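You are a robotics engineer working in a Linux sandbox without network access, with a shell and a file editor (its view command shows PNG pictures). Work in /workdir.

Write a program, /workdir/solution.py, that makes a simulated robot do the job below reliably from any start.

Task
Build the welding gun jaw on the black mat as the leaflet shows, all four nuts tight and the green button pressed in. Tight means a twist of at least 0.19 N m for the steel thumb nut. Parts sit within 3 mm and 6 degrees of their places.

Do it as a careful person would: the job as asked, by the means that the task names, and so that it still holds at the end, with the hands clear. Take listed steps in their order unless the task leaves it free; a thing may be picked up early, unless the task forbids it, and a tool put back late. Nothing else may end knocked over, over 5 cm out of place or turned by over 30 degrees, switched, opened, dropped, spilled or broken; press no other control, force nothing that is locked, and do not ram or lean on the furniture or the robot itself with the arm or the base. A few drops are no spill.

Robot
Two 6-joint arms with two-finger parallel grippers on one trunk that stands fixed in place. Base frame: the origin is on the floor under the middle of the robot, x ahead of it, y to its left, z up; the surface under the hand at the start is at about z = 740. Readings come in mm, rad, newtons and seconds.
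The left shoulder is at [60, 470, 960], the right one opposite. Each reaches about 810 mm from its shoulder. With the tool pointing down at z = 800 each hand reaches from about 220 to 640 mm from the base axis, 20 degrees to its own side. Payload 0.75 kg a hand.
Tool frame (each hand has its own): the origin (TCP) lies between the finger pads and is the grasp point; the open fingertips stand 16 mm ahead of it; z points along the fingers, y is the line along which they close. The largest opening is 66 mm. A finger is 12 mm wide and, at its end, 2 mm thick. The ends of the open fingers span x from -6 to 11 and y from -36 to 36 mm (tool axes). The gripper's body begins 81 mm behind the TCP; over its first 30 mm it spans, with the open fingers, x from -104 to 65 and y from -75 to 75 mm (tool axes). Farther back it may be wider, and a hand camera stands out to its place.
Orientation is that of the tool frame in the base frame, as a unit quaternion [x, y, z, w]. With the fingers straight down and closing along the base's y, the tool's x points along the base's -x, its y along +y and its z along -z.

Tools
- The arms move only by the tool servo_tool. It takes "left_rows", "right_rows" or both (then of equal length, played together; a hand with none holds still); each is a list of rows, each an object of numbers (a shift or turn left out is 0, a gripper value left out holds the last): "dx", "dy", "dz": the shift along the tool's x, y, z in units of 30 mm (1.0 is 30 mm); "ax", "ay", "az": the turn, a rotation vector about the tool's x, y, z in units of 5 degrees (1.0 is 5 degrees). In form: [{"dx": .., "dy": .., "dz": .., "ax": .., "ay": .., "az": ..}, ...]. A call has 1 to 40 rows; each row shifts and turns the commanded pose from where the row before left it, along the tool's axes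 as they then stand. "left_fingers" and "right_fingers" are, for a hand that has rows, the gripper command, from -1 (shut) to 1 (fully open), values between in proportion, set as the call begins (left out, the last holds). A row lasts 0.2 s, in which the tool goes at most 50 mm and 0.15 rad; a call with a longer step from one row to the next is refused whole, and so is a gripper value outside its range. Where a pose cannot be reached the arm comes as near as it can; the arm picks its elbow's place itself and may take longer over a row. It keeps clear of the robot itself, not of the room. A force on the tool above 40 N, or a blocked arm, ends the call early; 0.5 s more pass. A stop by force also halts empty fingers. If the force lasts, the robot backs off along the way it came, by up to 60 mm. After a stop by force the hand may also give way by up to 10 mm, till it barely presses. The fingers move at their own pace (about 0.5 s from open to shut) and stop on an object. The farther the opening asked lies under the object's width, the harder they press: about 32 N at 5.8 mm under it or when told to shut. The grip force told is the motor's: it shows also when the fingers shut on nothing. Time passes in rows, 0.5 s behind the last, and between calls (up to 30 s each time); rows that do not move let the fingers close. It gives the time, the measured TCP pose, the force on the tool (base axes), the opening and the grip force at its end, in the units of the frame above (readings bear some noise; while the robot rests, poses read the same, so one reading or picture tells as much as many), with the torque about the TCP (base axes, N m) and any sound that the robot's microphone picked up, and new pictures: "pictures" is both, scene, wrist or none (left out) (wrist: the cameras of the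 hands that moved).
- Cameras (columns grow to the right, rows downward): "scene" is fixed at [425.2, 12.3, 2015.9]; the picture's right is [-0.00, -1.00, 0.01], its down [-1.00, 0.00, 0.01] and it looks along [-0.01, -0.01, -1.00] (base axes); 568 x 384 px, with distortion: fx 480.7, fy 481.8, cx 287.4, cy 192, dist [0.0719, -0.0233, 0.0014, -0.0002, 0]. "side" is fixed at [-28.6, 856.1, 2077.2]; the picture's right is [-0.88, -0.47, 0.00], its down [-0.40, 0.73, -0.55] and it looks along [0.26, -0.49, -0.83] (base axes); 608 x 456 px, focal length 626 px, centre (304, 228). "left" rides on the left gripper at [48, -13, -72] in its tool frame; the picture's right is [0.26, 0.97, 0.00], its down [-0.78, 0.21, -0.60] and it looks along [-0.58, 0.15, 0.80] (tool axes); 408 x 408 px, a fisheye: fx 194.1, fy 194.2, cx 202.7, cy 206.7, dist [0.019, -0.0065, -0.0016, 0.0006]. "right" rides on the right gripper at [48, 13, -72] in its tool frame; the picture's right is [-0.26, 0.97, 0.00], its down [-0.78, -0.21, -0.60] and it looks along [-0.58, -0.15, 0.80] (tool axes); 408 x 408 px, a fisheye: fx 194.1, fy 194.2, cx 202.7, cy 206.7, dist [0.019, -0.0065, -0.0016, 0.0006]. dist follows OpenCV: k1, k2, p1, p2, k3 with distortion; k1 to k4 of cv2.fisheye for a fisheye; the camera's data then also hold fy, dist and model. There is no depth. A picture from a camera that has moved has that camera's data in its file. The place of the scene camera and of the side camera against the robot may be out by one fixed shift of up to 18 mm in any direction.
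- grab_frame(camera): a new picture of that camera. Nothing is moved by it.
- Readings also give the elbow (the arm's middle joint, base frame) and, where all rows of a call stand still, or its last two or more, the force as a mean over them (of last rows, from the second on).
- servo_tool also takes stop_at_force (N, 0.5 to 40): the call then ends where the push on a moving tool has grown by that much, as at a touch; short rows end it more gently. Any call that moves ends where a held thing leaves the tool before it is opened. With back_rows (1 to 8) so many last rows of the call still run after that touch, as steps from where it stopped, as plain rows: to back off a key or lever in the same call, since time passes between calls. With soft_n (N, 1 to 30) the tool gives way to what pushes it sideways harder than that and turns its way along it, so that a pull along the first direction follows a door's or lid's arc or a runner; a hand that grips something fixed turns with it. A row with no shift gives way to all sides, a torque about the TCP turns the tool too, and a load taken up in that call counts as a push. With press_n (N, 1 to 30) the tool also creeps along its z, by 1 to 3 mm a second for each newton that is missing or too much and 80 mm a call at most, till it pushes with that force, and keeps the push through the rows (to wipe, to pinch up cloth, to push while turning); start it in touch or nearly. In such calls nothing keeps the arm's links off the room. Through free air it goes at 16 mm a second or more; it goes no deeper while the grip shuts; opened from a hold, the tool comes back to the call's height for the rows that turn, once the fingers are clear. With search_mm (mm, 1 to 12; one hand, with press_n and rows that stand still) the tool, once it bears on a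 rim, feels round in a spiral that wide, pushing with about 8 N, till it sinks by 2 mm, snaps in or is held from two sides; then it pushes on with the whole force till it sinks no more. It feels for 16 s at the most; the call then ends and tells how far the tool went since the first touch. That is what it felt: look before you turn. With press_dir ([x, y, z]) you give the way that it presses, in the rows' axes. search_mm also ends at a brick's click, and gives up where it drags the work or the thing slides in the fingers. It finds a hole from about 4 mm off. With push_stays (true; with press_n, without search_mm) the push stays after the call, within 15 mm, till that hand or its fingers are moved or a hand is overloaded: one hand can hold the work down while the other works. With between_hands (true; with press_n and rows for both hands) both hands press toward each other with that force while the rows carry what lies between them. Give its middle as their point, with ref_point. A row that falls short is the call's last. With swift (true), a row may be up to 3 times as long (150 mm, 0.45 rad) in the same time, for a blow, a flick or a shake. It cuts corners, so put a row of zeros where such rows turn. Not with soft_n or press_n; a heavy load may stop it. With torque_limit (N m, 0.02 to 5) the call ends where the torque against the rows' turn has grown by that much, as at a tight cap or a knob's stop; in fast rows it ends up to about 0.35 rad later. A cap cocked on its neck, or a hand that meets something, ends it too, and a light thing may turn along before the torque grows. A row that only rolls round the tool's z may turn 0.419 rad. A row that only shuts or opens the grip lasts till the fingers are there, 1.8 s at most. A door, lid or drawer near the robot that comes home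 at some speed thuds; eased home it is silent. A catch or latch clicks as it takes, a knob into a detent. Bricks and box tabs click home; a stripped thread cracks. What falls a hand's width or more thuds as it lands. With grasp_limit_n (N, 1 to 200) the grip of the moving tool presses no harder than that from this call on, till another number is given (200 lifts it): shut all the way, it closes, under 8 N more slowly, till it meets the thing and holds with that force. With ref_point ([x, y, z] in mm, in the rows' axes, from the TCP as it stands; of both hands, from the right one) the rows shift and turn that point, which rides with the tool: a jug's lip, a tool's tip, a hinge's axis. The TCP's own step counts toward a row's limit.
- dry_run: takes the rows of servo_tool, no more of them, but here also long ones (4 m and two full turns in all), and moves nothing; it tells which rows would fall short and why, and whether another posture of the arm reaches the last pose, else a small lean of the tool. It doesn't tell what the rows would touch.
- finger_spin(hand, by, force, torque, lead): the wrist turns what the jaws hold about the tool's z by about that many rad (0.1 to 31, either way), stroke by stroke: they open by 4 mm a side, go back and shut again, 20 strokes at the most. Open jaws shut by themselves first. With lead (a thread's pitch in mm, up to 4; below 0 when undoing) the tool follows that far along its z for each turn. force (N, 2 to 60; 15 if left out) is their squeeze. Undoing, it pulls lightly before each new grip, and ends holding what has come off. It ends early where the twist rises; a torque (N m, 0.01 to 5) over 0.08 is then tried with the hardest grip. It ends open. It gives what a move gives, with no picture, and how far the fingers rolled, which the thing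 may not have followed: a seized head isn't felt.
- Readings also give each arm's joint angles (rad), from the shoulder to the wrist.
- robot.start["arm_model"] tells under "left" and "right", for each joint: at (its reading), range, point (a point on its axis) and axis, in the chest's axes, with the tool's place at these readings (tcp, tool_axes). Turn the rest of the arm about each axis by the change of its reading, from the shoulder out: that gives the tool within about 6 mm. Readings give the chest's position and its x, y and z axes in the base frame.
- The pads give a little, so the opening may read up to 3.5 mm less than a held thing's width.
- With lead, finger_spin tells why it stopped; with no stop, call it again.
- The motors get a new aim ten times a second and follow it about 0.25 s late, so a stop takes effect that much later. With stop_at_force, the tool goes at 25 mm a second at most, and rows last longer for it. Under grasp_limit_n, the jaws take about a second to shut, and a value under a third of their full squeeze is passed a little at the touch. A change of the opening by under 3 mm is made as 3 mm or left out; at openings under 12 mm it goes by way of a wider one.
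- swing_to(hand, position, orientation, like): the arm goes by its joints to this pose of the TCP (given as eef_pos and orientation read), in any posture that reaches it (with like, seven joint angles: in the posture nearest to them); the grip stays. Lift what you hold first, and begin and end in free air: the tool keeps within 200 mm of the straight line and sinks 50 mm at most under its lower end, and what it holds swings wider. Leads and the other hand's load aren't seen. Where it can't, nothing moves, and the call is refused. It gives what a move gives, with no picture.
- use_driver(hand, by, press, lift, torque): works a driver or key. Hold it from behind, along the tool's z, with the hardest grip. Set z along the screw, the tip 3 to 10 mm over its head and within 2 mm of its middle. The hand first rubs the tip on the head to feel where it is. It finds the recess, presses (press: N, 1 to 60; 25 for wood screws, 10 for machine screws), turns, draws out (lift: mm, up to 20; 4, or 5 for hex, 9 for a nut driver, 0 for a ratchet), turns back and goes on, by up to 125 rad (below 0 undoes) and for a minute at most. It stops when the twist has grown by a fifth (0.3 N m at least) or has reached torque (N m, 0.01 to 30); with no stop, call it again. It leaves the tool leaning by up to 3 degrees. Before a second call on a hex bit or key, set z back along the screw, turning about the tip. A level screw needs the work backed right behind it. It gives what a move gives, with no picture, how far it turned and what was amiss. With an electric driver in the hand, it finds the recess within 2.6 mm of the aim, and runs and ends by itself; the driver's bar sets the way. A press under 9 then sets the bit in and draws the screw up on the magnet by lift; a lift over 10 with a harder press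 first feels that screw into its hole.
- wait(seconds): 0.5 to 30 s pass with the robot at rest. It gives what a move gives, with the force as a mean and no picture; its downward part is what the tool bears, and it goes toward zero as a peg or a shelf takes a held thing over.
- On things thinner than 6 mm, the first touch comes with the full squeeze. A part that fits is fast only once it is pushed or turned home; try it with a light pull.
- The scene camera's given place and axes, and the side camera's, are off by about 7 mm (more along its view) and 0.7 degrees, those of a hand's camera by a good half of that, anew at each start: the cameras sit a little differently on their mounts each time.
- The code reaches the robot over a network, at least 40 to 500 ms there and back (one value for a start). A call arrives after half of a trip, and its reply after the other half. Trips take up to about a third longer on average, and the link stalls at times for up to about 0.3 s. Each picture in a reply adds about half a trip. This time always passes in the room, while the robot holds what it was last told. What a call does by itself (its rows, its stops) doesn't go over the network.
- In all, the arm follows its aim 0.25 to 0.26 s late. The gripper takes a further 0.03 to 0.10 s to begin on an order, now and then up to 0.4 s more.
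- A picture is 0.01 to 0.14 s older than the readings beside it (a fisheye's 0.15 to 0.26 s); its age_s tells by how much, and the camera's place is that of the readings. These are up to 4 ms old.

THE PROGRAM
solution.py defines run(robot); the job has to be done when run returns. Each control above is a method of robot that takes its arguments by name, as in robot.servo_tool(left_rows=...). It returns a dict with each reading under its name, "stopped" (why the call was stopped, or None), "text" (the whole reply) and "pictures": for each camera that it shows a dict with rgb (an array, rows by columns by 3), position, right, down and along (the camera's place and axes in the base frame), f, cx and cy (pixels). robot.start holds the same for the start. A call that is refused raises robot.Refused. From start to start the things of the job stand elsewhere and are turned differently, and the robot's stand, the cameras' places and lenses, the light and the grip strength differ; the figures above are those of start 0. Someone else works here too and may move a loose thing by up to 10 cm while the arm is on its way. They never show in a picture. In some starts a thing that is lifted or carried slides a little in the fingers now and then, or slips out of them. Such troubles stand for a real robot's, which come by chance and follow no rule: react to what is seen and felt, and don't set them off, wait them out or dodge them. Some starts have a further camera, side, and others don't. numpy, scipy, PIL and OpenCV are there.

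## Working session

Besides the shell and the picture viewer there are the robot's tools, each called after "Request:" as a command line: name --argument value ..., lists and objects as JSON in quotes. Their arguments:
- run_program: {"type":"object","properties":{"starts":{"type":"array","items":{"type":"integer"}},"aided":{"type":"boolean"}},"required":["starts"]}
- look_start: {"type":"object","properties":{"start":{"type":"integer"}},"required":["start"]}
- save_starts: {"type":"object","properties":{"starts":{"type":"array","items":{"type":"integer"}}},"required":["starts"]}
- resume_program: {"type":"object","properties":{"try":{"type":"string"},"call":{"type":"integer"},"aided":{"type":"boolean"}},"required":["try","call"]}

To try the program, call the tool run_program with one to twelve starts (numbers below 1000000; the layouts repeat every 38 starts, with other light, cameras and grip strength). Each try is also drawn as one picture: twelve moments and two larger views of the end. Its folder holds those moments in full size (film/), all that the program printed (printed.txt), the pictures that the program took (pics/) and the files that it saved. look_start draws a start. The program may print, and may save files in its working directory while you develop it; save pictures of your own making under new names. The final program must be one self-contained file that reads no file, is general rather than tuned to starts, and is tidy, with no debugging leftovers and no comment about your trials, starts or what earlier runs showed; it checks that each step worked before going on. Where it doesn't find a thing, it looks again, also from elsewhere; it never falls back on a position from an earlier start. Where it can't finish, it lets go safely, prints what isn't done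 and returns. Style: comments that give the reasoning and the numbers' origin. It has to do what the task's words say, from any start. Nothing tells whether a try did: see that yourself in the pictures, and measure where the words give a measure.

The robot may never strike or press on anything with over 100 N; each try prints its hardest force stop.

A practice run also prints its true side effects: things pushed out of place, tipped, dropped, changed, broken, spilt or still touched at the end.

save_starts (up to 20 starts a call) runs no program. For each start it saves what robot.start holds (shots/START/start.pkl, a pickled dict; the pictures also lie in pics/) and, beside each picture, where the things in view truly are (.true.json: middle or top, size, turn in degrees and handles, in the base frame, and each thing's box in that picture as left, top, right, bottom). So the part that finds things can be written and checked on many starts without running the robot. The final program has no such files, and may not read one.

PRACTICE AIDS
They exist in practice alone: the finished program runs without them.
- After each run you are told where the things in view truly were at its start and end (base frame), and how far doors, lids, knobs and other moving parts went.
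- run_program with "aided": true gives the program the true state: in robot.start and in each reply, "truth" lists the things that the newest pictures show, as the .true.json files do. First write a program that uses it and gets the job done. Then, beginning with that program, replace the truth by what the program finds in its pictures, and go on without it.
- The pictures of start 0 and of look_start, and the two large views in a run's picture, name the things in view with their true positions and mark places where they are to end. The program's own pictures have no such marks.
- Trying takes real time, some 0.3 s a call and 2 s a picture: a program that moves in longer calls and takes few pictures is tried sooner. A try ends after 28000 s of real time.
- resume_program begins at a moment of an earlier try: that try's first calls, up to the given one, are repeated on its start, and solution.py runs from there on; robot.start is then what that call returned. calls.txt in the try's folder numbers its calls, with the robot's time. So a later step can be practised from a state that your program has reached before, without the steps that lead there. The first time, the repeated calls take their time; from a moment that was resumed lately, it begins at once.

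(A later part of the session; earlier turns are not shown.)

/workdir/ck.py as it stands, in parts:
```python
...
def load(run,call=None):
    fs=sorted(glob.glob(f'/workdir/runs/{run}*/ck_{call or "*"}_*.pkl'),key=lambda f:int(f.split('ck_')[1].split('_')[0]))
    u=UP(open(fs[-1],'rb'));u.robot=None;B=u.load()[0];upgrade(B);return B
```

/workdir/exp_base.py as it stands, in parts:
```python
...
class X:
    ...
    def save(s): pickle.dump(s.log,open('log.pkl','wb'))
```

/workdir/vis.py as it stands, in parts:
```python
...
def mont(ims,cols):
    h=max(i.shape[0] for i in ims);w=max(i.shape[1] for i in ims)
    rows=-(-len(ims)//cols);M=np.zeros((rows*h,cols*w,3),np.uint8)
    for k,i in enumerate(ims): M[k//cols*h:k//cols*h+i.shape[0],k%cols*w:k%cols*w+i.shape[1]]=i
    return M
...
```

```bash
cd /workdir; cat src/g_finder.py
```

```text
# ----------------------------------------------------------------------------------------------
# Finding things whose places are not known
# ----------------------------------------------------------------------------------------------
def wood_colour(views):
    """The bench is most of what a hand's camera sees below it, and the only large thing of its hue."""
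    colours = np.vstack([log_colours(view.rgb[20:200:4, 60:350:4]).reshape(-1, 3) for view in views])
    return np.median(colours[(abs(colours[:, :2] - (0.26, -0.37)) < (0.18, 0.23)).all(1) & (colours[:, 2] > 4.2)], 0)


def tints(rgb, wood):
    """Colours as PAINTS has them; taking off the wood's removes the camera's cast and exposure."""
    return log_colours(rgb) - wood.astype(np.float32)


def likeness(tint, paint, shade=1.0):
    """0 to 1: how well colours suit a paint, from full light to this much of the way to shade."""
    lit, shaded, scatter = np.array(PAINTS[paint], np.float32)
    off, way = (tint - lit) / scatter, (shaded - lit) / scatter * np.float32(shade)
    off -= np.clip(off @ way / (way @ way), 0, 1)[..., None] * way
    return 1 / (1 + (np.einsum("...i,...i", off, off) / 6) ** 2)


class Sheet:
    """A picture as it falls on the bench's plane, where every solid's image is convex."""
    CELL, HALF = 2.0, 165

    def __init__(self, view):
        self.view, self.eye = view, view.eye.copy()
        steps = np.arange(-self.HALF, self.HALF) * self.CELL
        points = np.stack(np.broadcast_arrays(self.eye[0] + steps[:, None], self.eye[1] + steps, TABLE), -1)
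        pixels = view.pixels(points).astype(np.float32)
        self.rgb = cv2.remap(cv2.GaussianBlur(view.rgb, (3, 3), 0.6), pixels, None, cv2.INTER_LINEAR)
        free = view.sees(points[::3, ::3].reshape(-1, 3)).reshape(len(steps) // 3, -1).astype(np.uint8)
        free = cv2.erode(cv2.resize(free, self.rgb.shape[:2], interpolation=cv2.INTER_NEAREST), np.ones((13, 13)))
        # Slanting views are coarse and see less behind things.
        self.weight = (free * np.clip(1.15 - (np.hypot(steps[:, None], steps) / steps[-1]) ** 2 * 1.15, 0, 1)).astype(np.float32)
        self.odd = None

    def channel(self, name):
        if name == "edges":
            return edge_field(self.rgb.astype(np.float32) @ View.MIX.T, lambda slope: self.view.clarity(0.7 * slope))
        return self.odd if name == "odd" else likeness(tints(self.rgb, self.view.arm.wood), name)

    def cells(self, points, parts=1):
        """Where points show, as (column, row), in these parts of a cell."""
        stretch = (self.eye[2] - TABLE) / np.maximum(self.eye[2] - points[:, 2:], 20)
        return np.rint(parts * ((points[:, 1::-1] - self.eye[1::-1]) * stretch / self.CELL + self.HALF)).astype(np.int32)

    def mark_odd(self, things, bench):
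        """Marks the colours and edges that the known things don't account for."""
        size, near = self.weight.shape, np.ones((3, 3))
        faces, labels, lines = [None, ("wood", 1.0)], np.zeros(size, np.uint8), np.zeros((*size, 3), np.float32)
        cv2.fillConvexPoly(labels, self.cells(bench), 1)
        rim = cv2.polylines(np.zeros(size, np.uint8), [self.cells(bench)], True, 1, 7)
        things = [t for t in things if norm((t.middle - self.eye)[:2]) < self.HALF * self.CELL + t.shape.radius]
        pieces = [(apply(t.T, np.vstack([p.skin[:, :3], p.creases[:, :3]])), p, t.kind) for t in things for p in t.shape.pieces]
        blind = np.zeros(size, np.uint8)
        for points, piece, kind in sorted(pieces, key=lambda entry: entry[0][:, 2].max() + (entry[1].paint == "hole")):
            outline = cv2.convexHull(self.cells(points))
            if piece.paint == "hole":
                cv2.fillConvexPoly(labels, cv2.convexHull(self.cells(points[points[:, 2] > points[:, 2].max() - 1.5])), 0)
            elif len(piece.limbs) or kind in (LEAFLET, CYLINDER):  # round metal has highlights and mirror images all over
                cv2.fillConvexPoly(labels if kind is TRAY else blind, outline, int(kind is not TRAY))
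            else:
                top = cv2.convexHull(self.cells(points[points[:, 2] > points[:, 2].max() - 1.5]))
                for polygon, face in ((outline, (piece.paint, 1.3)), (top, (piece.paint, 0.45))):
                    faces += [face] * (face not in faces)
                    cv2.fillConvexPoly(labels, polygon, faces.index(face))
        for thing in things:
            known = self.view.lines_of(thing.shape, thing.T)
            ends = [self.cells(known["points"] + 4 * way * known["tangents"]) for way in (-1, 1)]
            across = unit(np.diff([self.cells(known["points"] + way * known["tangents"], 100) for way in (-1, 1)], axis=0)[0][:, ::-1] * (1, -1))
            for a, b, direction in zip(*ends, doubled(across)):
                cv2.line(lines, tuple(map(int, a)), tuple(map(int, b)), (*map(float, direction), 1), 3)
        tint, field = tints(self.rgb, self.view.arm.wood), self.channel("edges")
        explained = cv2.dilate((labels == 0).astype(np.float32), near)
        for label, face in enumerate(faces[1:], 1):
            explained = np.maximum(explained, likeness(tint, *face) * cv2.dilate((labels == label).astype(np.uint8), near))
        # An edge is accounted for by a known line that runs nearby in the same direction.
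        edges = np.maximum(norm(field) - 1.3 * np.maximum((field * lines[..., :2]).sum(-1), 0), 0)
        self.blind = cv2.dilate(blind, near)
        odd = np.maximum((1 - explained) * (1 - 0.5 * lines[..., 2]), cv2.dilate(edges, np.ones((2, 2))))
        self.odd = (odd * (1 - 0.7 * rim) * (1 - self.blind)).astype(np.float32)


class Relief:
    """What several pictures show at each place of the bench and each height above it."""
    CORNER, SIZE = np.array([150.0, -660]), (345, 700)  # all that the hands can reach

    def __init__(self, views):
        self.sheets = [Sheet(view) for view in views]
        self.layers = {}

    def gather(self, images, level):
        total = np.zeros(self.SIZE + images[0].shape[2:], np.float32)
        for sheet, image in zip(self.sheets, images):
            shrink = 1 - level / (sheet.eye[2] - TABLE)
            row, column = (sheet.eye[:2] - self.CORNER) / Sheet.CELL - Sheet.HALF * shrink
            total += cv2.warpAffine(image, np.array([[shrink, 0, column], [0, shrink, row]]), self.SIZE[::-1])
        return total

    def layer(self, name, level, doubt=0.1):
        """A channel's mean over the pictures that see a place, with a prior of this weight for 'nothing there'."""
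        if (name, level) not in self.layers:
            if name == "seen":
                self.layers[name, level] = self.gather([sheet.weight for sheet in self.sheets], level)
            else:
                images = [(sheet.channel(name).T * sheet.weight.T).T for sheet in self.sheets]
                self.layers[name, level] = (self.gather(images, level).T / (self.layer("seen", level).T + doubt)).T
        return self.layers[name, level]

    def places(self, cells):
        return self.CORNER + np.asarray(cells) * Sheet.CELL

    def cells(self, points):
        return np.rint((points[:, 1::-1] - self.CORNER[::-1]) / Sheet.CELL).astype(np.int32)

    def bench(self):
        """The corners of the bench top as far as it shows."""
        wood = cv2.morphologyEx((self.layer("wood", 0) > 0.45).astype(np.uint8), cv2.MORPH_OPEN, np.ones((7, 7)))
        corners = self.places(cv2.convexHull(np.argwhere(wood).astype(np.int32))[:, 0])
        return np.c_[corners, np.full(len(corners), TABLE)]

    def draw(self, layer, anchors, paint, known, random, count=30000):
        """Poses (x, y, yaw) that lay one of anchors on a place of their paint that no known thing takes."""
        free = np.zeros(self.SIZE, np.uint8)
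        cv2.fillConvexPoly(free, self.cells(self.bench()), 1)
        for thing in known:
            for piece in thing.shape.pieces[:1] if thing.kind in (TRAY, LEAFLET) else thing.shape.pieces:
                if thing.kind in (TRAY, LEAFLET) or piece.paint == paint != "black":
                    cv2.fillConvexPoly(free, cv2.convexHull(self.cells(apply(thing.T, piece.skin[:, :3]))), 0)
        cells = np.argwhere(free & (cv2.blur(layer, (3, 3)) > 0.45))
        if not len(cells):
            return np.zeros((0, 3))
        yaws = random.uniform(-np.pi, np.pi, count)
        arms = np.exp(1j * yaws) * (random.choice(anchors, count)[:, :2] @ (1, 1j))
        return np.c_[self.places(random.choice(cells, count)) - np.c_[arms.real, arms.imag], yaws]

    def search(self, kind, R, level, random, known, beside=None, near=None):
        """Likely poses (score, T) of a large thing that rests with rotation R on this level, off the known things."""
        T = shifted(pose(R=R), -Z * ((kind.shape.cloud @ R[2]).min() - level))
        skin, paints = apply(T, kind.shape.skin[:, :3]), kind.shape.paint
        eye = apply(inverse(T), Z * 1e4)
        up = (kind.shape.skin[:, 3:] @ R[2] > 0.45) & (skin[:, 2] < 45) & ~kind.shape.hides(kind.shape.skin[:, :3], eye)
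        lines = kind.shape.lines(eye)
        lines = some(lines, lines["facing"] & ~kind.shape.hides(lines["points"], eye) & (abs(lines["tangents"] @ R[2]) < 0.5))
        points, across = apply(T, lines["points"]), unit(np.cross(lines["tangents"] @ R.T, Z))
        lines = some(dict(points=points, across=across, outward=unit(lines["outward"] @ R.T * (1, 1, 0))), points[:, 2] < 45)
        # Probes: (layer, points, directions of edges or None, weight). The layers are made at one height each.
        height = lambda points: int(4 * round(np.median(points[:, 2]) / 4))
        pick = random.permutation(len(lines["points"]))[:70]
        probes = [("edges", lines["points"][pick], lines["across"][pick], 1.2)]
        for paint in set(paints[up]):
            probes.append((paint, random.permutation(skin[up & (paints == paint)])[:30], None, (paints[up] == paint).mean() ** 0.5))
        main, anchors = max(probes[1:], key=lambda probe: probe[3])[:2]
        ring = lines["points"][pick] + 7 * lines["outward"][pick]
        ring = ring[~kind.shape.hides(apply(inverse(T), ring * (1, 1, 0)), eye, 3)]
        probes.append((beside, ring, None, 0.7) if beside else (main, ring, None, -0.7))
        layers = [self.layer(name, height(points)) for name, points, _, _ in probes]

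        def score(poses, blur):
            total, (c, s) = 0, np.array([np.cos(poses[:, 2:]), np.sin(poses[:, 2:])], np.float32)
            for layer, (_, points, across, weight) in zip(layers, probes):
                x, y = points[:, :2].T.astype(np.float32) / Sheet.CELL
                origin = ((poses[:, :2] - self.CORNER) / Sheet.CELL).astype(np.float32)
                values = cv2.remap(cv2.GaussianBlur(layer, (0, 0), blur), origin[:, 1:] + s * x + c * y, origin[:, :1] + c * x - s * y, cv2.INTER_LINEAR)
                if across is not None:  # the sheets' columns run along y, their rows along x
                    values = blur * (values * doubled(np.stack([s * across[:, 0] + c * across[:, 1], c * across[:, 0] - s * across[:, 1]], -1))).sum(-1)
                total = total + weight * values.mean(1)
            return total / sum(max(probe[3], 0) for probe in probes)

        poses = self.draw(self.layer(main, height(anchors)), anchors, main, known, random) if near is None else (
            near + random.uniform(-1, 1, (4000, 3)) * (70, 70, 0.35))
        if not len(poses):
            return []
        for blur, keep, jitter in ((2.5, 400, 7), (2, 300, 4), (1.5, 200, 2.5), (1, 100, 1.2), (1, 60, 0)):
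            scores = score(poses, blur)
            order = np.argsort(-scores)
            # One survivor for each neighbourhood of poses, so that the second best place stays in the race.
            _, first = np.unique(np.floor(poses[order] / (12, 12, 0.25)), axis=0, return_index=True)
            best = order[np.sort(first)[:keep]]
            noise = random.normal(size=(25, len(best), 3)) * jitter * (1, 1, 1.5 / kind.shape.radius)
            noise[0] = 0
            found, poses = poses[best], (poses[best] + noise).reshape(-1, 3)
        distinct = []
        for merit, (x, y, yaw) in zip(scores[best], found):
            U = flat_pose(x, y, TABLE, yaw) @ T
            if all(norm(gap(U, other) * [1, 1, 1, 50, 50, 50]) > 20 for _, other in distinct):
                distinct.append((merit, U))
        return distinct[:6]


class Glance:
    """The part of a picture round one place, for trying out what small thing might be there."""
    HALF = 52

    def __init__(self, sheet, place):
        view = self.view = sheet.view
        self.scale = min(1.0, 1.1 * norm(place - view.eye) / view.focal[0])  # close pictures are scaled down to about 1 px a mm
        self.centre = view.pixels(place)
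        steps = np.arange(-self.HALF, self.HALF + 1) / self.scale
        pixels = (self.centre + np.stack(np.meshgrid(steps, steps), -1)).astype(np.float32)
        rgb = cv2.remap(view.rgb, pixels, None, cv2.INTER_LINEAR)
        self.tint = tints(rgb, view.arm.wood)
        self.edges = cv2.GaussianBlur(edge_field(rgb.astype(np.float32) @ View.MIX.T, view.clarity), (3, 3), 0.5)
        cells = ((view.on_level(pixels, TABLE) - sheet.eye)[..., 1::-1] / Sheet.CELL + Sheet.HALF).astype(np.float32)
        self.odd = cv2.remap(cv2.dilate(sheet.odd, np.ones((2, 2))), cells, None, cv2.INTER_LINEAR)
        self.free = cv2.remap(sheet.weight, cells, None, cv2.INTER_NEAREST) > 0
        self.edges *= (self.free * (0.35 + 0.65 * cv2.dilate(self.odd, np.ones((5, 5)))))[..., None]
        self.paints = {}

    def spot(self, points):
        return (self.view.pixels(points) - self.centre) * self.scale + self.HALF

    def paint(self, name):
        if name not in self.paints:
            # Bare metal mirrors its surroundings, so a wall that doesn't stand out says little against it.
            doubt = 0.15 if name == "steel" else 0.4
            fits = likeness(self.tint, name)
            self.paints[name] = ((fits * self.odd * (1 + doubt) - doubt - 0.5 * (1 - fits) * self.odd) * self.free).astype(np.float32)
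        return self.paints[name]

    def merits(self, kind, T, shifts, others=()):
        """The evidence, in px of clear edge, for a thing of this kind at T shifted by each of shifts."""
        shape, view, eye = kind.shape, self.view, apply(inverse(T), self.view.eye)
        lines = view.lines_of(shape, T)
        skin, slant = apply(T, shape.skin[:, :3]), (shape.skin[:, 3:] * unit(eye - shape.skin[:, :3])).sum(1)
        points = np.vstack([lines["points"], skin])
        shown = np.r_[np.ones(len(lines["points"]), bool), slant > 0.25] & ~shape.hides(apply(inverse(T), points), eye)
        if others:
            shown[shown] = view.sees(points[shown], others)
        lines, facing = some(lines, shown[:len(lines["points"])]), shown[len(lines["points"]):]
        per_mm = self.scale * view.focal[0] / norm(eye - shape.middle)
        _, normals, _ = view.across(lines["points"], lines["tangents"])
< truncated lines 237-242 >
...ing.sum() / (slant > 0.25).sum()
            total += 0.13 * area * View.sample(self.paint(shape.paint[0]), self.spot(skin[facing]) + moves) @ (slant[facing] / slant[facing].sum())
        return total


class Finder(Scene):
    LOOSE = spread((3, 3, 2.5), (2.5, 2.5, 2))

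    def __init__(self):
        super().__init__()
        self.bench = None  # the corners of the bench top
        self.unknown = []  # places where something shows that is none of the known things
        self.refuted = []  # (kind, place) that a close look has ruled out

    def settle(self, views):
        """Steadies the views that show known things, the most telling ones first."""
        sure = [thing for thing in self.things if thing.sure]
        amount = lambda view: sum(len(lines["points"]) for *_, lines in self.sightings(view, [t for t in sure if t not in view.used], 330))
        for count, view in sorted(((amount(view), view) for view in views), key=lambda pair: -pair[0]):
            if count > 30:
                self.steady(view)

    def start_over(self):
        """Fits all pictures anew to all that has been found, since early fits to few lines can have gone astray."""
        self.P[:] = 0
        for member in self.members:
            self.P[member.slot, member.slot] = member.prior
        for arm in {view.arm for view in self.views}:
            present = arm.q
            arm.tool.errors.values[:] = 0
            arm.tool.absorb(-arm.tool.rest)
            for view in self.views:
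                if view.arm is arm:
                    arm.tool.moved_to(view.q)
                    view.frame.reset(np.eye(4), np.zeros((6, 6)), arm.camera)
                    view.frame.hang_on(None)
                    view.used = set()
            arm.tool.moved_to(present)
        self.settle(self.views)

    def facing(self, thing, views, most=6):
        """The views that show most of a thing."""
        seen = [(sum(1 / norm(lines["points"] - view.eye) ** 2), view) for v in views for view, _, lines in self.sightings(v, [thing])]
        return [view for _, view in sorted(seen, key=lambda pair: -pair[0])[:most]]

    def find_base(self, views):
        """The first things to be found, in pictures whose poses are still several degrees off."""
        rough, tried = RESTING + spread((10, 10, 0.5), (0, 0, 3)), []
        for _, T in Relief(views).search(BASE, np.eye(3), 2, self.random, [], "black")[:4]:
            plate = self.put(BASE, T, rough)
            shares = [(self.fit([view], [plate]).share(), view) for view in self.facing(plate, views, 4)]
            self.forget(plate)
            if shares:
                tried.append((np.mean([share for share, _ in shares]), T, max(shares, key=lambda pair: pair[0])[1]))
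        share, T, view = max(tried, key=lambda entry: entry[0], default=(0, None, None))
        if share > 0.55:
            plate = self.put(BASE, T, rough)
            plate.prior = RESTING + spread((3.5, 3.5, 0.5), (0, 0, 2))
            self.steady(view)
            self.settle(self.facing(plate, [other for other in views if other.arm is view.arm], 4))
        return share > 0.55

    def overlap(self, kind, T, leave_out=()):
        """The share of a thing that would lie inside known things."""
        skin = kind.shape.skin[::1 + len(kind.shape.skin) // 300]
        points = apply(T, skin[:, :3] - 1.5 * skin[:, 3:])
        inside = np.zeros(len(points), bool)
        for thing in self.things:
            if thing not in leave_out and norm(thing.middle - apply(T, kind.shape.middle)) < thing.shape.radius + kind.shape.radius:
                inside |= thing.shape.sunk(apply(inverse(thing.T), points), 1)
        return inside.mean()

    def behind_mat(self):
        """(x, y, yaw) of a leaflet that stands a hand's width behind the mat and faces the robot."""
        return np.r_[apply(self.one(BASE).T, (105, 225, 0))[:2], -np.pi / 2]

    def find_large(self, kind, relief, views):
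        """Looks for one more thing of a large kind."""
        hints = dict(beside="wood", near=self.behind_mat()) if kind is LEAFLET else dict(beside="wood") if kind is MAT else {}
        guesses = [(merit, T) for R in kind.rests for level in ((0, 12) if kind is STRIP else (0,))
                   for merit, T in relief.search(kind, R, level, self.random, self.things, **hints)]
        if kind is RACK:  # its strips hide most of it, but tell where it may be
            guesses += [(0.5, flat_pose(*apply(strip.T, (0, y, 0))[:2], TABLE, heading(strip.T)))
                        for strip in self.all(STRIP) for y in (-29, 29) if strip.middle[2] > TABLE + 12]
        vacant = lambda T: kind is MAT or self.overlap(kind, T) < 0.12 and all(
            norm((twin.middle - apply(T, kind.shape.middle))[:2]) > 20 for twin in self.all(kind))
        guesses = sorted((guess for guess in guesses if vacant(guess[1])), key=lambda guess: -guess[0])
        level = RESTING + spread((3.5, 15 if kind is LEAFLET else 3.5, 0), (0, 0, 2))
        tried = []
        for merit, T in guesses[:6]:
            if merit > max(0.05, 0.7 * guesses[0][0]):
                # First as lying level; only if that fits badly as leaning on something.
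                for handicap, covariance in ((0, level), (0.06, self.LOOSE), (0.08, 9 * self.LOOSE))[:3 if kind in MOVABLE else 1]:
                    thing = self.put(kind, T, about_middle(kind, T, covariance))
                    match = self.fit(self.facing(thing, views, 4), [thing])
                    self.forget(thing)
                    found = nudged(T, match.steps.reshape(-1, 6).mean(0)) if match and handicap else T
                    if match and vacant(found):
                        tried.append((match.share() + 0.6 * merit - handicap, match.share(), found, self.LOOSE if handicap else level))
                    if not match or match.share() > 0.75:
                        break
        _, share, T, covariance = max(tried, key=lambda entry: entry[0], default=(0, 0, None, None))
        if share < (0.3 if kind in (LEAFLET, RACK) else 0.5):  # these two are only kept clear of
            return None
        thing = self.put(kind, T, about_middle(kind, T, covariance))
        match = self.fit(self.facing(thing, views, 6), [thing])
        match.keep()
        thing.share, thing.sure = match.share(), kind not in (LEAFLET, RACK)
        return thing

    def find_furniture(self):
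        """Finds the large things in the first round of pictures, each find steadying the pictures for the next."""
        if not self.find_base(self.views):
            return False
        for kinds in ((MAT,), (TRAY, STRAIGHT, HOOKED), (TOP, STRIP, STRIP, CYLINDER), (TRAY, STRAIGHT, HOOKED, TOP, STRIP, CYLINDER, RACK, LEAFLET)):
            if RACK in kinds:
                self.start_over()
            else:
                self.settle([view for view in self.views if TOP in kinds or view.arm.side == "left"])
            steadied = {view.arm for view in self.views if view.used}
            views = [view for view in self.views if view.arm in steadied]
            relief = Relief(views)
            for kind in kinds:
                if self.lacking([kind]):
                    self.find_large(kind, relief, views)
        self.bench = relief.bench()
        return True

    def supports(self, place, radius=9):
        """The heights above the bench of what a small thing at this place could stand on, or in."""
        around = np.vstack([place * (1, 1, 0), place * (1, 1, 0) + radius * circle(Z, 6)])
        heights = np.arange(62, -1, -0.5)
        column = (around[:, None] + (TABLE + heights[:, None]) * Z).reshape(-1, 3)
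        solid = np.zeros(len(column), bool)
        levels = set()
        for thing in self.things:
            if thing.kind not in (LEAFLET, *SMALL) and norm((thing.middle - place)[:2]) < thing.shape.radius + radius:
                solid |= thing.shape.depth(apply(inverse(thing.T), column)) < 0
                for x, y, z0, z1, _ in thing.shape.bores:
                    if norm((apply(thing.T, (x, y, z1)) - place)[:2]) < radius:
                        levels |= {thing.T[2, 3] - TABLE + z for z in (z0, z0 + 5)}
        solid[len(heights) - 1::len(heights)] = True
        levels |= set(heights[solid.reshape(len(around), -1).argmax(1)])
        levels = sorted(levels)
        return [level for k, level in enumerate(levels) if k == 0 or level - levels[k - 1] > 1.4]

    def oddities(self, relief, things):
        """Places (x, y, z) where all pictures show something that is not known, the clearest first."""
        for sheet in relief.sheets:
            sheet.mark_odd(things, self.bench)
        levels, layers = (8, 16, 26, 36), []
        for level in levels:
            seen = relief.gather([sheet.weight * (1 - sheet.blind) for sheet in relief.sheets], level)
            odd = relief.gather([sheet.weight * (1 - sheet.blind) * cv2.GaussianBlur(sheet.odd, (0, 0), 2) for sheet in relief.sheets], level)
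            layers.append(odd / (seen + 0.35))
        best, level = np.max(layers, 0), np.argmax(layers, 0)
        inner = cv2.fillConvexPoly(np.zeros(relief.SIZE, np.uint8), relief.cells(self.bench), 1)
        best *= cv2.erode(inner, np.ones((5, 5)))
        cells = np.argwhere((best >= cv2.dilate(best, np.ones((13, 13)))) & (best > 0.22))
        cells = cells[np.argsort(-best[tuple(cells.T)])[:40]]
        return [(best[tuple(cell)], np.r_[relief.places(cell), TABLE + levels[level[tuple(cell)]]]) for cell in cells]

    def guesses(self, glances, place, kinds):
        """(merit, kind, T) for each way in which a thing of these kinds could be at a place, best first."""
        levels, found = self.supports(place), []
        for kind in kinds:
            steps = np.arange(-6, 7) * 1.5 if kind is not WHITE_WASHER else np.arange(-14, 15) * 2.0
            grid = np.array(list(itertools.product(steps, steps, np.array(levels) - levels[0])))
            if sum(np.maximum(glance.paint(kind.shape.paint[0])[36:-36, 36:-36], 0).sum() for glance in glances) < 6 * len(glances):
                continue
            for R in kind.rests + ([rot(Y * a * DEG) for a in (35, 60, 120, 145)] if kind is NUT and len(levels) > 1 else []):
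                yaws = [0] if abs(R[2, 2]) > 0.99 else np.arange(0, 180 if kind.two_faced else 360, 30) * DEG
                best = []
                for yaw in yaws:
                    T = kind.resting(rot(Z * yaw) @ R, *place[:2], TABLE + levels[0])
                    merits = sum(glance.merits(kind, T, grid) for glance in glances)
                    best.append((merits.max(), kind, shifted(T, grid[merits.argmax()])))
                found.append(max(best, key=lambda guess: guess[0]))
        return sorted(found, key=lambda guess: -guess[0])

    def identify(self, sheets, place, kinds):
        """What is at a place: (merit per picture, share of its lines seen, kind, T) for the likeliest answers."""
        others = [(t.shape, t.T) for t in self.things if t.kind is not MAT]
        around = place + 8 * np.vstack([circle(Z, 4), Z])
        sheets = [(sheet.view.sees(around, others).mean() ** 2 / norm(place - sheet.eye), sheet) for sheet in sheets]
        sheets = [sheet for worth, sheet in sorted(sheets, key=lambda pair: -pair[0])[:4] if worth > 1 / 450]
        if not sheets:
            return []
        glances, answers = [Glance(sheet, place) for sheet in sheets], []
        guesses = self.guesses(glances, place, kinds)
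        for merit, kind, T in guesses[:5]:
            if merit > 0.5 * max(guesses[0][0], 0):
                upright = abs(T[2, 2]) > 0.99
                thing = self.put(kind, T, about_middle(kind, T, spread((1.2, 1.2, 1.5), (2, 2, 0) if upright else 9)))
                match = self.fit([sheet.view for sheet in sheets], [thing], least=3)
                self.forget(thing)
                if match:
                    T = nudged(T, match.steps.reshape(-1, 6).mean(0))
                    merit = sum(glance.merits(kind, T, np.zeros((1, 3)), others)[0] for glance in glances)
                    answers.append((merit / len(glances), match.share(), kind, T))
        return sorted(answers, key=lambda answer: -answer[0])

    def confirm(self, thing):
        """Decides afresh, from the present close pictures, what small part is at a thing's place and how it lies."""
        others = [other for other in self.things if other is not thing]
        sheets = [Sheet(view) for view in self.views]
        for sheet in sheets:
            sheet.mark_odd(others, self.bench)
        self.things.remove(thing)
        answers = self.identify(sheets, thing.middle, SMALL)
        self.things.append(thing)
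        self.answers = answers
        own = [answer for answer in answers if answer[2] is thing.kind and answer[0] > max(6, 0.75 * answers[0][0])]
        if own:
            T = own[0][3]
            thing.reset(T, about_middle(thing.kind, T, spread(1, (1, 1, 0) if abs(T[2, 2]) > 0.99 else 4)))
            match = self.fit(self.views, [thing], least=3)
            match.keep()
        else:
            self.refuted.append((thing.kind, thing.middle))
        return bool(own)

    def lacking(self, kinds):
        return [kind for kind in kinds for _ in range(kind.count - len(self.all(kind)))]

    def find_small(self, relief):
        """Adds the small parts that are lacking and show in a relief."""
        odd = self.oddities(relief, self.things)
        lacking = set(self.lacking(SMALL))
        tries = [(place, lacking) for _, place in odd]
        # Washers hardly stand out of the tray, but its stands are made for them.
        tries += [(apply(tray.T, (x, y, 29)), lacking & {WHITE_WASHER, BROWN_WASHER}) for tray in self.all(TRAY) for x, y, _ in TRAY_STANDS]
        answers = [(*answer, k) for k, (place, kinds) in enumerate(tries) for answer in self.identify(relief.sheets, place, kinds)]
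        self.answers, explained = answers, set()
        for merit, share, kind, T, k in sorted(answers, key=lambda answer: -answer[0]):
            ruled_out = [thing.middle for thing in self.all(*SMALL)] + [place for refuted, place in self.refuted if refuted is kind and merit < 25]
            taken = any(norm(place - apply(T, kind.shape.middle)) < 11 for place in ruled_out)
            if merit > 4 and share > 0.3 and self.lacking([kind]) and k not in explained and not taken and self.overlap(kind, T) < 0.3:
                thing = self.put(kind, T, about_middle(kind, T, spread(1, (1.5, 1.5, 0) if abs(T[2, 2]) > 0.99 else 5)))
                thing.merit, thing.share, thing.sure = merit, share, False
                explained.add(k)
        self.unknown = [place for _, place in odd if all(norm((thing.middle - place)[:2]) > thing.shape.radius + 4 for thing in self.all(*SMALL))]


def about_middle(kind, T, covariance):
    """The covariance of a pose whose turns are about the thing's middle, not its origin."""
    M = carry(-T[:3, :3] @ kind.shape.middle)
    return M @ covariance @ M.T
```

```bash
cd /workdir; cat src/b_camera.py; cat mo.py
```

```text
# ----------------------------------------------------------------------------------------------
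# Pictures
# ----------------------------------------------------------------------------------------------
def some(table, keep):
    return {name: column[keep] for name, column in table.items()}


def log_colours(rgb):
    logs = np.log(rgb.astype(np.float32) + 8)
    return logs @ np.array([[1, -1, 0], [0, -1, 1], [1 / 3] * 3], np.float32).T


def edge_field(tones, clarity):
    """Clarity times (cos, sin) of twice the edge's direction at each pixel, thinned to the edge's middle."""
    gx, gy = (cv2.Sobel(tones, cv2.CV_32F, dx, 1 - dx, ksize=3) / 8 for dx in (1, 0))
    xx, yy, xy = (gx * gx).sum(-1), (gy * gy).sum(-1), (gx * gy).sum(-1)
    power = xx + yy + 1e-6
    weight = clarity(np.sqrt(power)) / cv2.dilate(power, np.ones((3, 3)))
    return np.stack([(xx - yy) * weight, 2 * xy * weight], -1).astype(np.float32)


def doubled(directions):
    x, y = np.moveaxis(directions, -1, 0)
    return np.stack([x * x - y * y, 2 * x * y], -1)


class View:
    """A picture with its lens and its pose T (columns: right, down, along)."""
    # Brightness and two colour differences; colour counts double, since shadows hardly change it.
    MIX = np.array([[0.33, 0.34, 0.33], [1.0, 0.0, -1.0], [-0.6, 1.2, -0.6]], np.float32)

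    def __init__(self, picture):
        self.rgb = np.asarray(picture["rgb"])
        self.told = pose(picture["position"], self.nearest_rotation(picture))
        self.frame = None  # the filter's estimate of the pose, once there is one
        self.used = set()  # the things whose edges in this picture the filter has had
        self.focal = np.array([picture["f"], picture.get("fy", picture["f"])])
        self.centre = np.array([picture["cx"], picture["cy"]])
        self.fisheye = picture.get("model") == "fisheye"
        self.dist = np.asarray(picture.get("dist", np.zeros(5)), float)
        self.screens = []  # (shape, pose in the camera's frame, margin) of the camera's own gripper
        self.tones = self.rgb.astype(np.float32) @ self.MIX.T
        # Most of a picture is even, so its usual slope is the grain that an edge has to stand out of.
        middle = cv2.blur(self.tones[40:200, 100:300], (3, 1))
        self.grain = float(np.percentile(norm(middle[2:] - middle[:-2]) / 2, 40))

    @staticmethod
    def nearest_rotation(picture):
        u, _, vt = np.linalg.svd(np.array([picture["right"], picture["down"], picture["along"]], float).T)
        return u @ vt

    @property
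    def T(self):
        return self.told if self.frame is None else self.frame.T

    @property
    def eye(self):
        return self.T[:3, 3]

    def pixels(self, points):
        T = self.T
        q = (points - T[:3, 3]) @ T[:3, :3]
        k = self.dist
        if self.fisheye:
            r = np.hypot(q[..., 0], q[..., 1]) + 1e-9
            t = np.minimum(np.arctan2(r, q[..., 2]), 1.5)
            t2 = t * t
            xy = q[..., :2] * (t * (1 + t2 * (k[0] + t2 * (k[1] + t2 * (k[2] + t2 * k[3])))) / r)[..., None]
        else:
            x, y = (np.clip(q[..., i] / np.maximum(q[..., 2], 1), -1.2, 1.2) for i in (0, 1))
            r2 = x * x + y * y
            s = 1 + r2 * (k[0] + r2 * (k[1] + r2 * k[4]))
            xy = np.stack([x * s + 2 * k[2] * x * y + k[3] * (r2 + 2 * x * x),
                           y * s + k[2] * (r2 + 2 * y * y) + 2 * k[3] * x * y], -1)
        return xy * self.focal + self.centre

    def rays(self, pixels):
        xy, k = (np.asarray(pixels, float) - self.centre) / self.focal, self.dist
        if self.fisheye:
            r = t = norm(xy) + 1e-9
            for _ in range(5):
                t2 = t * t
                t = r / (1 + t2 * (k[0] + t2 * (k[1] + t2 * (k[2] + t2 * k[3]))))
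            q = np.concatenate([xy * (np.sin(t) / r)[..., None], np.cos(t)[..., None]], -1)
        else:
            bare = xy
            for _ in range(5):
                r2 = (bare ** 2).sum(-1, keepdims=True)
                bare = xy / (1 + r2 * (k[0] + r2 * (k[1] + r2 * k[4])))
            q = unit(np.concatenate([bare, np.ones_like(bare[..., :1])], -1))
        return q @ self.T[:3, :3].T

    def on_level(self, pixels, z):
        rays = self.rays(pixels)
        return self.eye + rays * ((z - self.eye[2]) / np.minimum(rays[..., 2], -0.02))[..., None]

    def inside(self, pixels, border=3):
        height, width = self.rgb.shape[:2]
        ok = ((pixels > border) & (pixels < (width - 1 - border, height - 1 - border))).all(-1)
        if self.fisheye:  # the lens's image circle ends 62 degrees off its axis
            ok &= norm((pixels - self.centre) / self.focal) < 1.07 - border / self.focal[0]
        return ok

    def sees(self, points, others=()):
        """Which points are in the picture and not behind the gripper or one of others (shape, pose)."""
        ok = self.inside(self.pixels(points))
        screens = [(shape, self.T @ T, margin) for shape, T, margin in self.screens]
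        for shape, T, margin in screens + [(shape, T, -0.35) for shape, T in others]:
            if ok.any():
                back = inverse(T)
                ok[ok] = ~shape.hides(apply(back, points[ok]), apply(back, self.eye), margin)
        return ok

    def lines_of(self, shape, T):
        """The lines of a shape at pose T that face this camera, in the base frame."""
        lines = shape.lines(apply(inverse(T), self.eye))
        lines.update(points=apply(T, lines["points"]), tangents=lines["tangents"] @ T[:3, :3].T, outward=lines["outward"] @ T[:3, :3].T)
        return some(lines, lines["facing"] & (norm(np.cross(lines["tangents"], unit(lines["points"] - self.eye))) > 0.2))

    def across(self, points, tangents):
        """Pixels, their lines' normals in the picture, and px along that normal per mm of shift."""
        at = self.pixels(points)
        slopes = (self.pixels(points[:, None] + 0.05 * np.eye(3)) - at[:, None]) / 0.05
        run = unit(np.einsum("nij,ni->nj", slopes, tangents))
        normals = run[:, ::-1] * (1, -1)
        return at, normals, np.einsum("nij,nj->ni", slopes, normals)

    @staticmethod
    def sample(image, pixels):
        flat = pixels.reshape(-1, 2).astype(np.float32)
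        count = len(flat)
        flat = np.vstack([flat, np.zeros((-count % 256 or 0, 2), np.float32)]).reshape(-1, 256, 2)
        if not count:
            return np.zeros(pixels.shape[:-1] + image.shape[2:], image.dtype)
        values = cv2.remap(image, flat, None, cv2.INTER_LINEAR, borderMode=cv2.BORDER_REPLICATE)
        return values.reshape(-1, *image.shape[2:])[:count].reshape(pixels.shape[:-1] + image.shape[2:])

    def edges_near(self, at, normals, reach, most=3):
        """Offsets (px) and clarity (0 to 1) of the clearest edges that cross each normal within reach."""
        steps = np.arange(-2 * int(reach) - 4, 2 * int(reach) + 5) / 2
        spots = at[:, None] + steps[:, None] * normals[:, None]
        run = normals[:, None, ::-1] * (1, -1)
        profile = sum(self.sample(self.tones, spots + k * run) for k in (-1, 0, 1)) / 3
        slope = norm(profile[:, 3:] - profile[:, :-3]) / 1.5
        steps = (steps[3:] + steps[:-3]) / 2
        before, here, after = slope[:, :-2], slope[:, 1:-1], slope[:, 2:]
        peaks = np.where((here >= before) & (here > after), here, 0)
        exact = steps[1:-1] + 0.25 * (before - after) / np.minimum(before - 2 * here + after, -1e-6)
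        order = np.argsort(-peaks, 1)[:, :most]
        return np.take_along_axis(exact, order, 1), self.clarity(np.take_along_axis(peaks, order, 1))

    def clarity(self, slope):
        return np.clip((slope - 1.0 - 1.8 * self.grain) / (7 + 2 * self.grain), 0, 1)
import sys,cv2,vis,glob
# mo.py run "3 4 5" [x0 x1 y0 y1] [cols]
run=glob.glob('runs/'+sys.argv[1]+'*')[0];c=list(map(int,sys.argv[3].split())) if len(sys.argv)>3 else [200,620,100,520]
ims=[]
for k in sys.argv[2].split():
    im=cv2.imread(f'{run}/o{int(k):03d}.jpg')[c[2]:c[3],c[0]:c[1],::-1].copy();cv2.putText(im,k,(4,16),0,.6,(255,255,0),2);ims.append(im)
vis.save('a',vis.mont(ims,int(sys.argv[4]) if len(sys.argv)>4 else 4))
```

```bash
cd /workdir; python3 mo.py 032 "46 47 48 49 50 51" "100 720 100 720" 3; cat vis.py | head -40
```

```text
import numpy as np, cv2, json
def load(path):
    c=json.load(open(path[:-4]+'.json')); c['rgb']=cv2.imread(path)[...,::-1].copy(); return c
def proj(c,P):
    R=np.array([c['right'],c['down'],c['along']]); q=(np.asarray(P,float)-c['position'])@R.T
    fx=c['f'];fy=c.get('fy',fx);d=c.get('dist')
    if c.get('model')=='fisheye':
        r=np.hypot(q[...,0],q[...,1])+1e-9; t=np.arctan2(r,q[...,2]); t2=t*t
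        s=t*(1+t2*(d[0]+t2*(d[1]+t2*(d[2]+t2*d[3]))))/r
        x,y=q[...,0]*s,q[...,1]*s
    else:
        x,y=q[...,0]/q[...,2],q[...,1]/q[...,2]
        if d is not None:
            r2=x*x+y*y;k=1+r2*(d[0]+r2*(d[1]+r2*d[4]))
            x,y=x*k+2*d[2]*x*y+d[3]*(r2+2*x*x),y*k+d[2]*(r2+2*y*y)+2*d[3]*x*y
    return np.stack([fx*x+c['cx'],fy*y+c['cy']],-1)
def plane(c,o,u,v,w,h,res):
    a,b=np.meshgrid(np.arange(0,w,res),np.arange(0,h,res))
    P=np.array(o)+a[...,None]*np.array(u)+b[...,None]*np.array(v)
    m=proj(c,P).astype(np.float32)
    return cv2.remap(c['rgb'],m[...,0],m[...,1],cv2.INTER_CUBIC)
def save(n,im): cv2.imwrite(f'v/{n}.png',np.ascontiguousarray(im[...,::-1]))
def mont(ims,cols):
    h=max(i.shape[0] for i in ims);w=max(i.shape[1] for i in ims)
    rows=-(-len(ims)//cols);M=np.zeros((rows*h,cols*w,3),np.uint8)
    for k,i in enumerate(ims): M[k//cols*h:k//cols*h+i.shape[0],k%cols*w:k%cols*w+i.shape[1]]=i
    return M
def ray(c,uv):
    uv=np.asarray(uv,float);fx=c['f'];fy=c.get('fy',fx);d=c.get('dist')
    x,y=(uv[...,0]-c['cx'])/fx,(uv[...,1]-c['cy'])/fy
    if c.get('model')=='fisheye':
        r=np.hypot(x,y)+1e-12;t=r.copy()
        for _ in range(8):
            t2=t*t;t=r/(1+t2*(d[0]+t2*(d[1]+t2*(d[2]+t2*d[3]))))
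        q=np.stack([x/r*np.sin(t),y/r*np.sin(t),np.cos(t)],-1)
    else:
        a,b=x,y
        if d is not None:
            for _ in range(8):
                r2=a*a+b*b;k=1+r2*(d[0]+r2*(d[1]+r2*d[4]))
```

View /workdir/v/a.png

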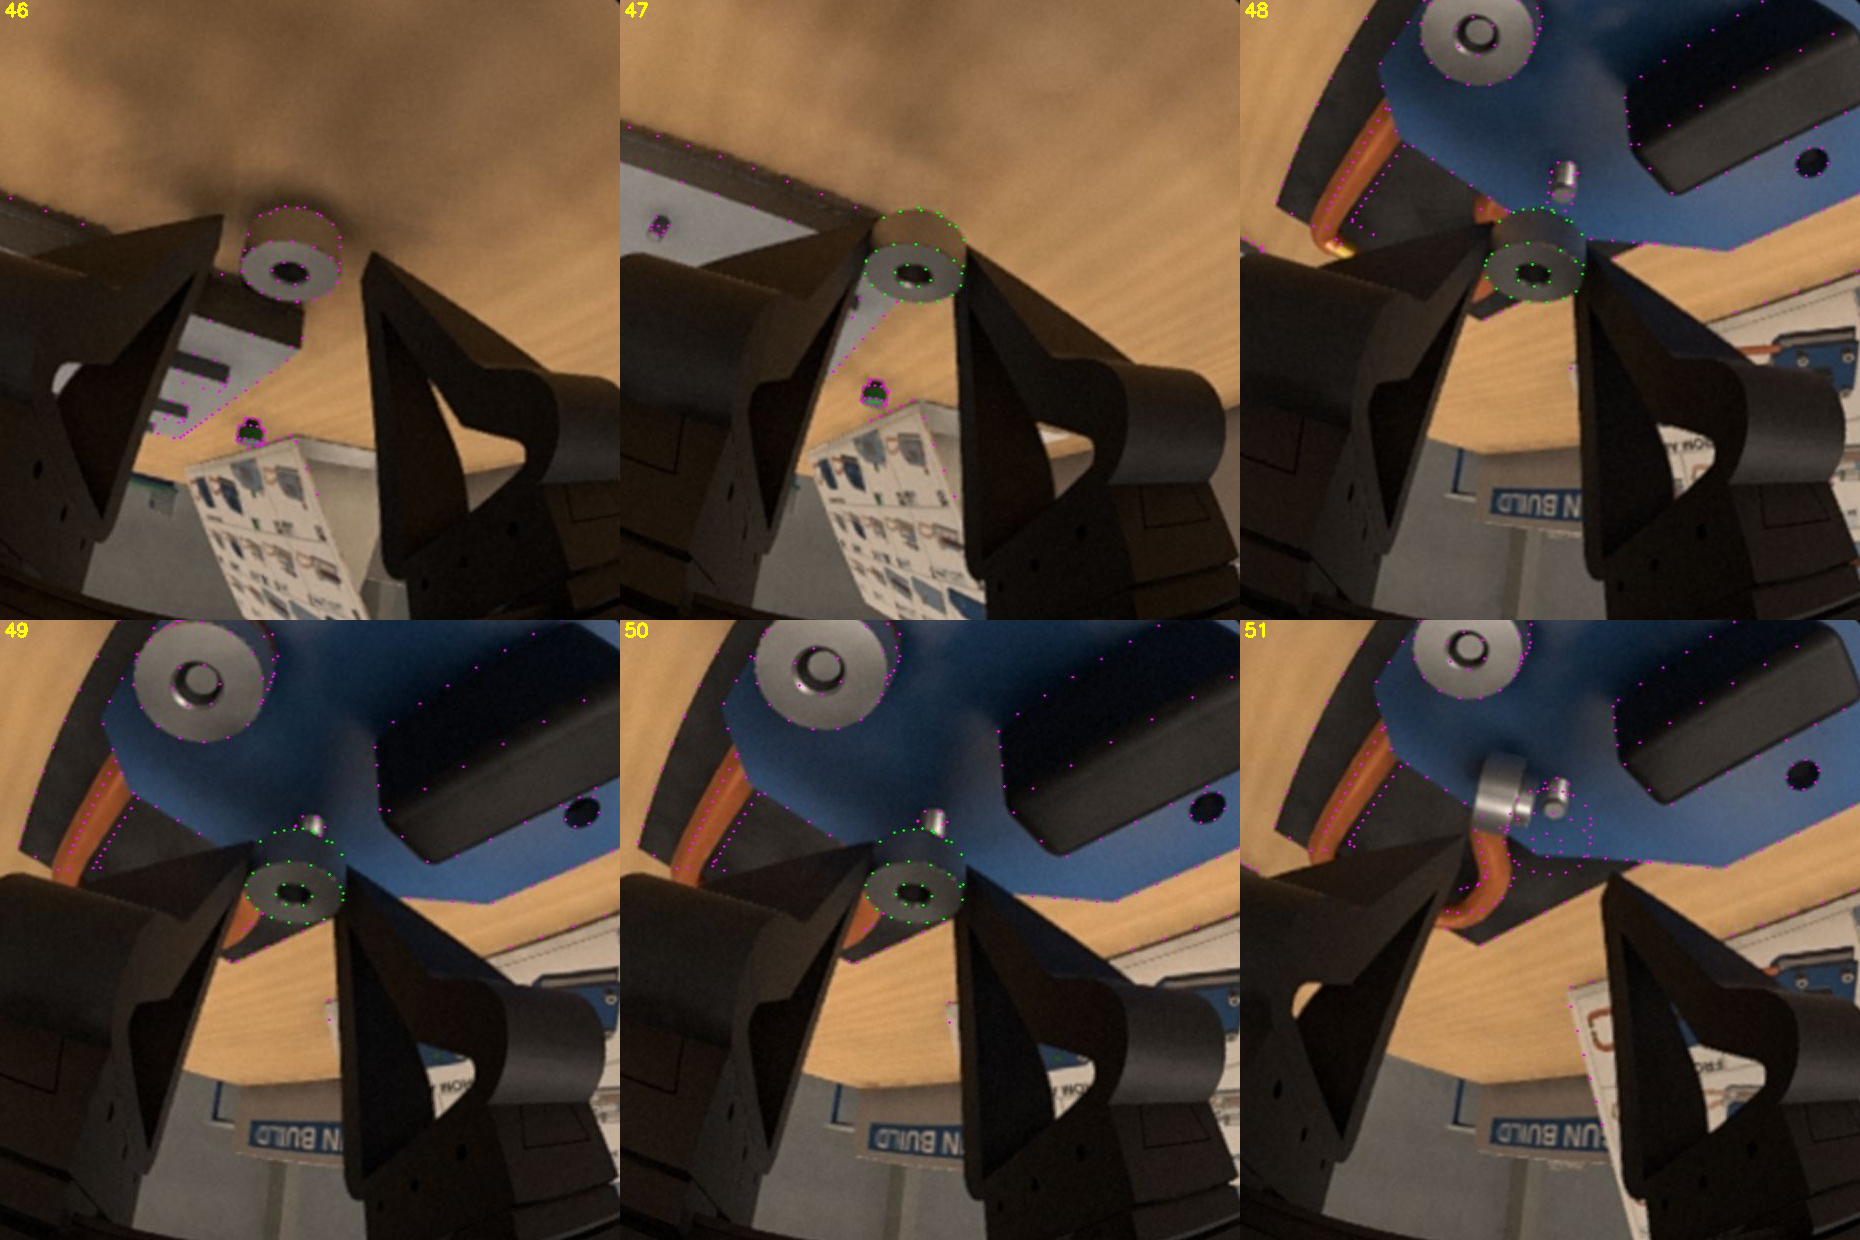

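```bash
cd /workdir; python3 - <<'E'
import cv2,vis
ims=[]
for k in (28,29,48,49,50,51):
    im=cv2.imread(f'runs/032_start1/o{k:03d}.jpg')[230:450,290:510,::-1].copy();im=cv2.resize(im,None,fx=2.5,fy=2.5,interpolation=cv2.INTER_CUBIC);cv2.putText(im,str(k),(4,16),0,.6,(255,255,0),2);ims.append(im)
vis.save('a',vis.mont(ims,3))
E
grep -n "" runs/032_start1/calls.txt | sed -n '425,433p' | cut -c1-260
python3 - <<'E'
import pickle,numpy as np
np.set_printoptions(precision=2,suppress=True,linewidth=170)
M=pickle.load(open('/workdir/runs/032_start1/moves.pkl','rb'))
for m in M:
    if 426<=m['call']<=431: print(m['call'],'want',np.degrees(m['path'][-1]),'miss',np.degrees(m['q']-m['path'][-1]),'q-cmd',np.degrees(m['q']-m['cmd']),'lean',m['lean'],'learn',np.degrees(m['learned'][:,1:3]).ravel())
E
```

```text
425:425 1458.5 s servo_tool
426:426 1460.5 s servo_tool
427:427 1467.3 s servo_tool
428:428 1469.1 s servo_tool
429:429 1470.9 s servo_tool
430:430 1472.5 s servo_tool
431:431 1474.3 s servo_tool
432:432 1480.7 s servo_tool
433:433 1481.6 s swing_to
426 want [  2.96  37.15  90.83 -33.9   48.9   97.8 ] miss [ 0.02  0.32 -0.24 -0.02 -0.09  0.01] q-cmd [-0.08  2.67  0.57  0.2  -0.29 -0.15] lean [ 1.   -1.   -0.78  1.    1.   -1.  ] learn [ 0.12  0.23 -0.19  0.1 ]
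427 want [-51.64  53.64  47.99  -6.31  53.04   7.15] miss [-0.27 -0.25  1.11 -0.17 -0.44  0.24] q-cmd [-0.12  0.1   1.23  0.17 -0.44  0.06] lean [-1.    1.    1.   -0.49 -1.    1.  ] learn [ 0.    0.63 -0.26  0.34]
428 want [-51.63  54.81  48.51  -6.08  51.71   7.75] miss [-0.17  0.37  0.19  0.    0.2  -0.13] q-cmd [-0.34  0.59  0.72  0.26 -0.01 -0.2 ] lean [ 0.92  1.    1.    0.56 -1.    1.  ] learn [ 0.19  0.72 -0.15  0.39]
429 want [-51.56  57.02  45.27  -6.4   54.62   7.79] miss [-0.12 -0.41  0.63 -0.02 -0.7  -0.11] q-cmd [-0.3  -0.01  1.82  0.36 -0.98 -0.24] lean [ 1.  1. -1. -1.  1.  1.] learn [ 0.19  0.72 -0.15  0.39]
431 want [-51.61  55.19  44.19  -6.71  57.21   7.71] miss [ 0.1  -0.02  0.62  0.   -0.32  0.19] q-cmd [-0.02  2.94  1.45 -0.02 -0.47  0.19] lean [ 1. -1. -1.  1.  1. -1.] learn [ 0.23  0.36 -0.11  0.03]
```

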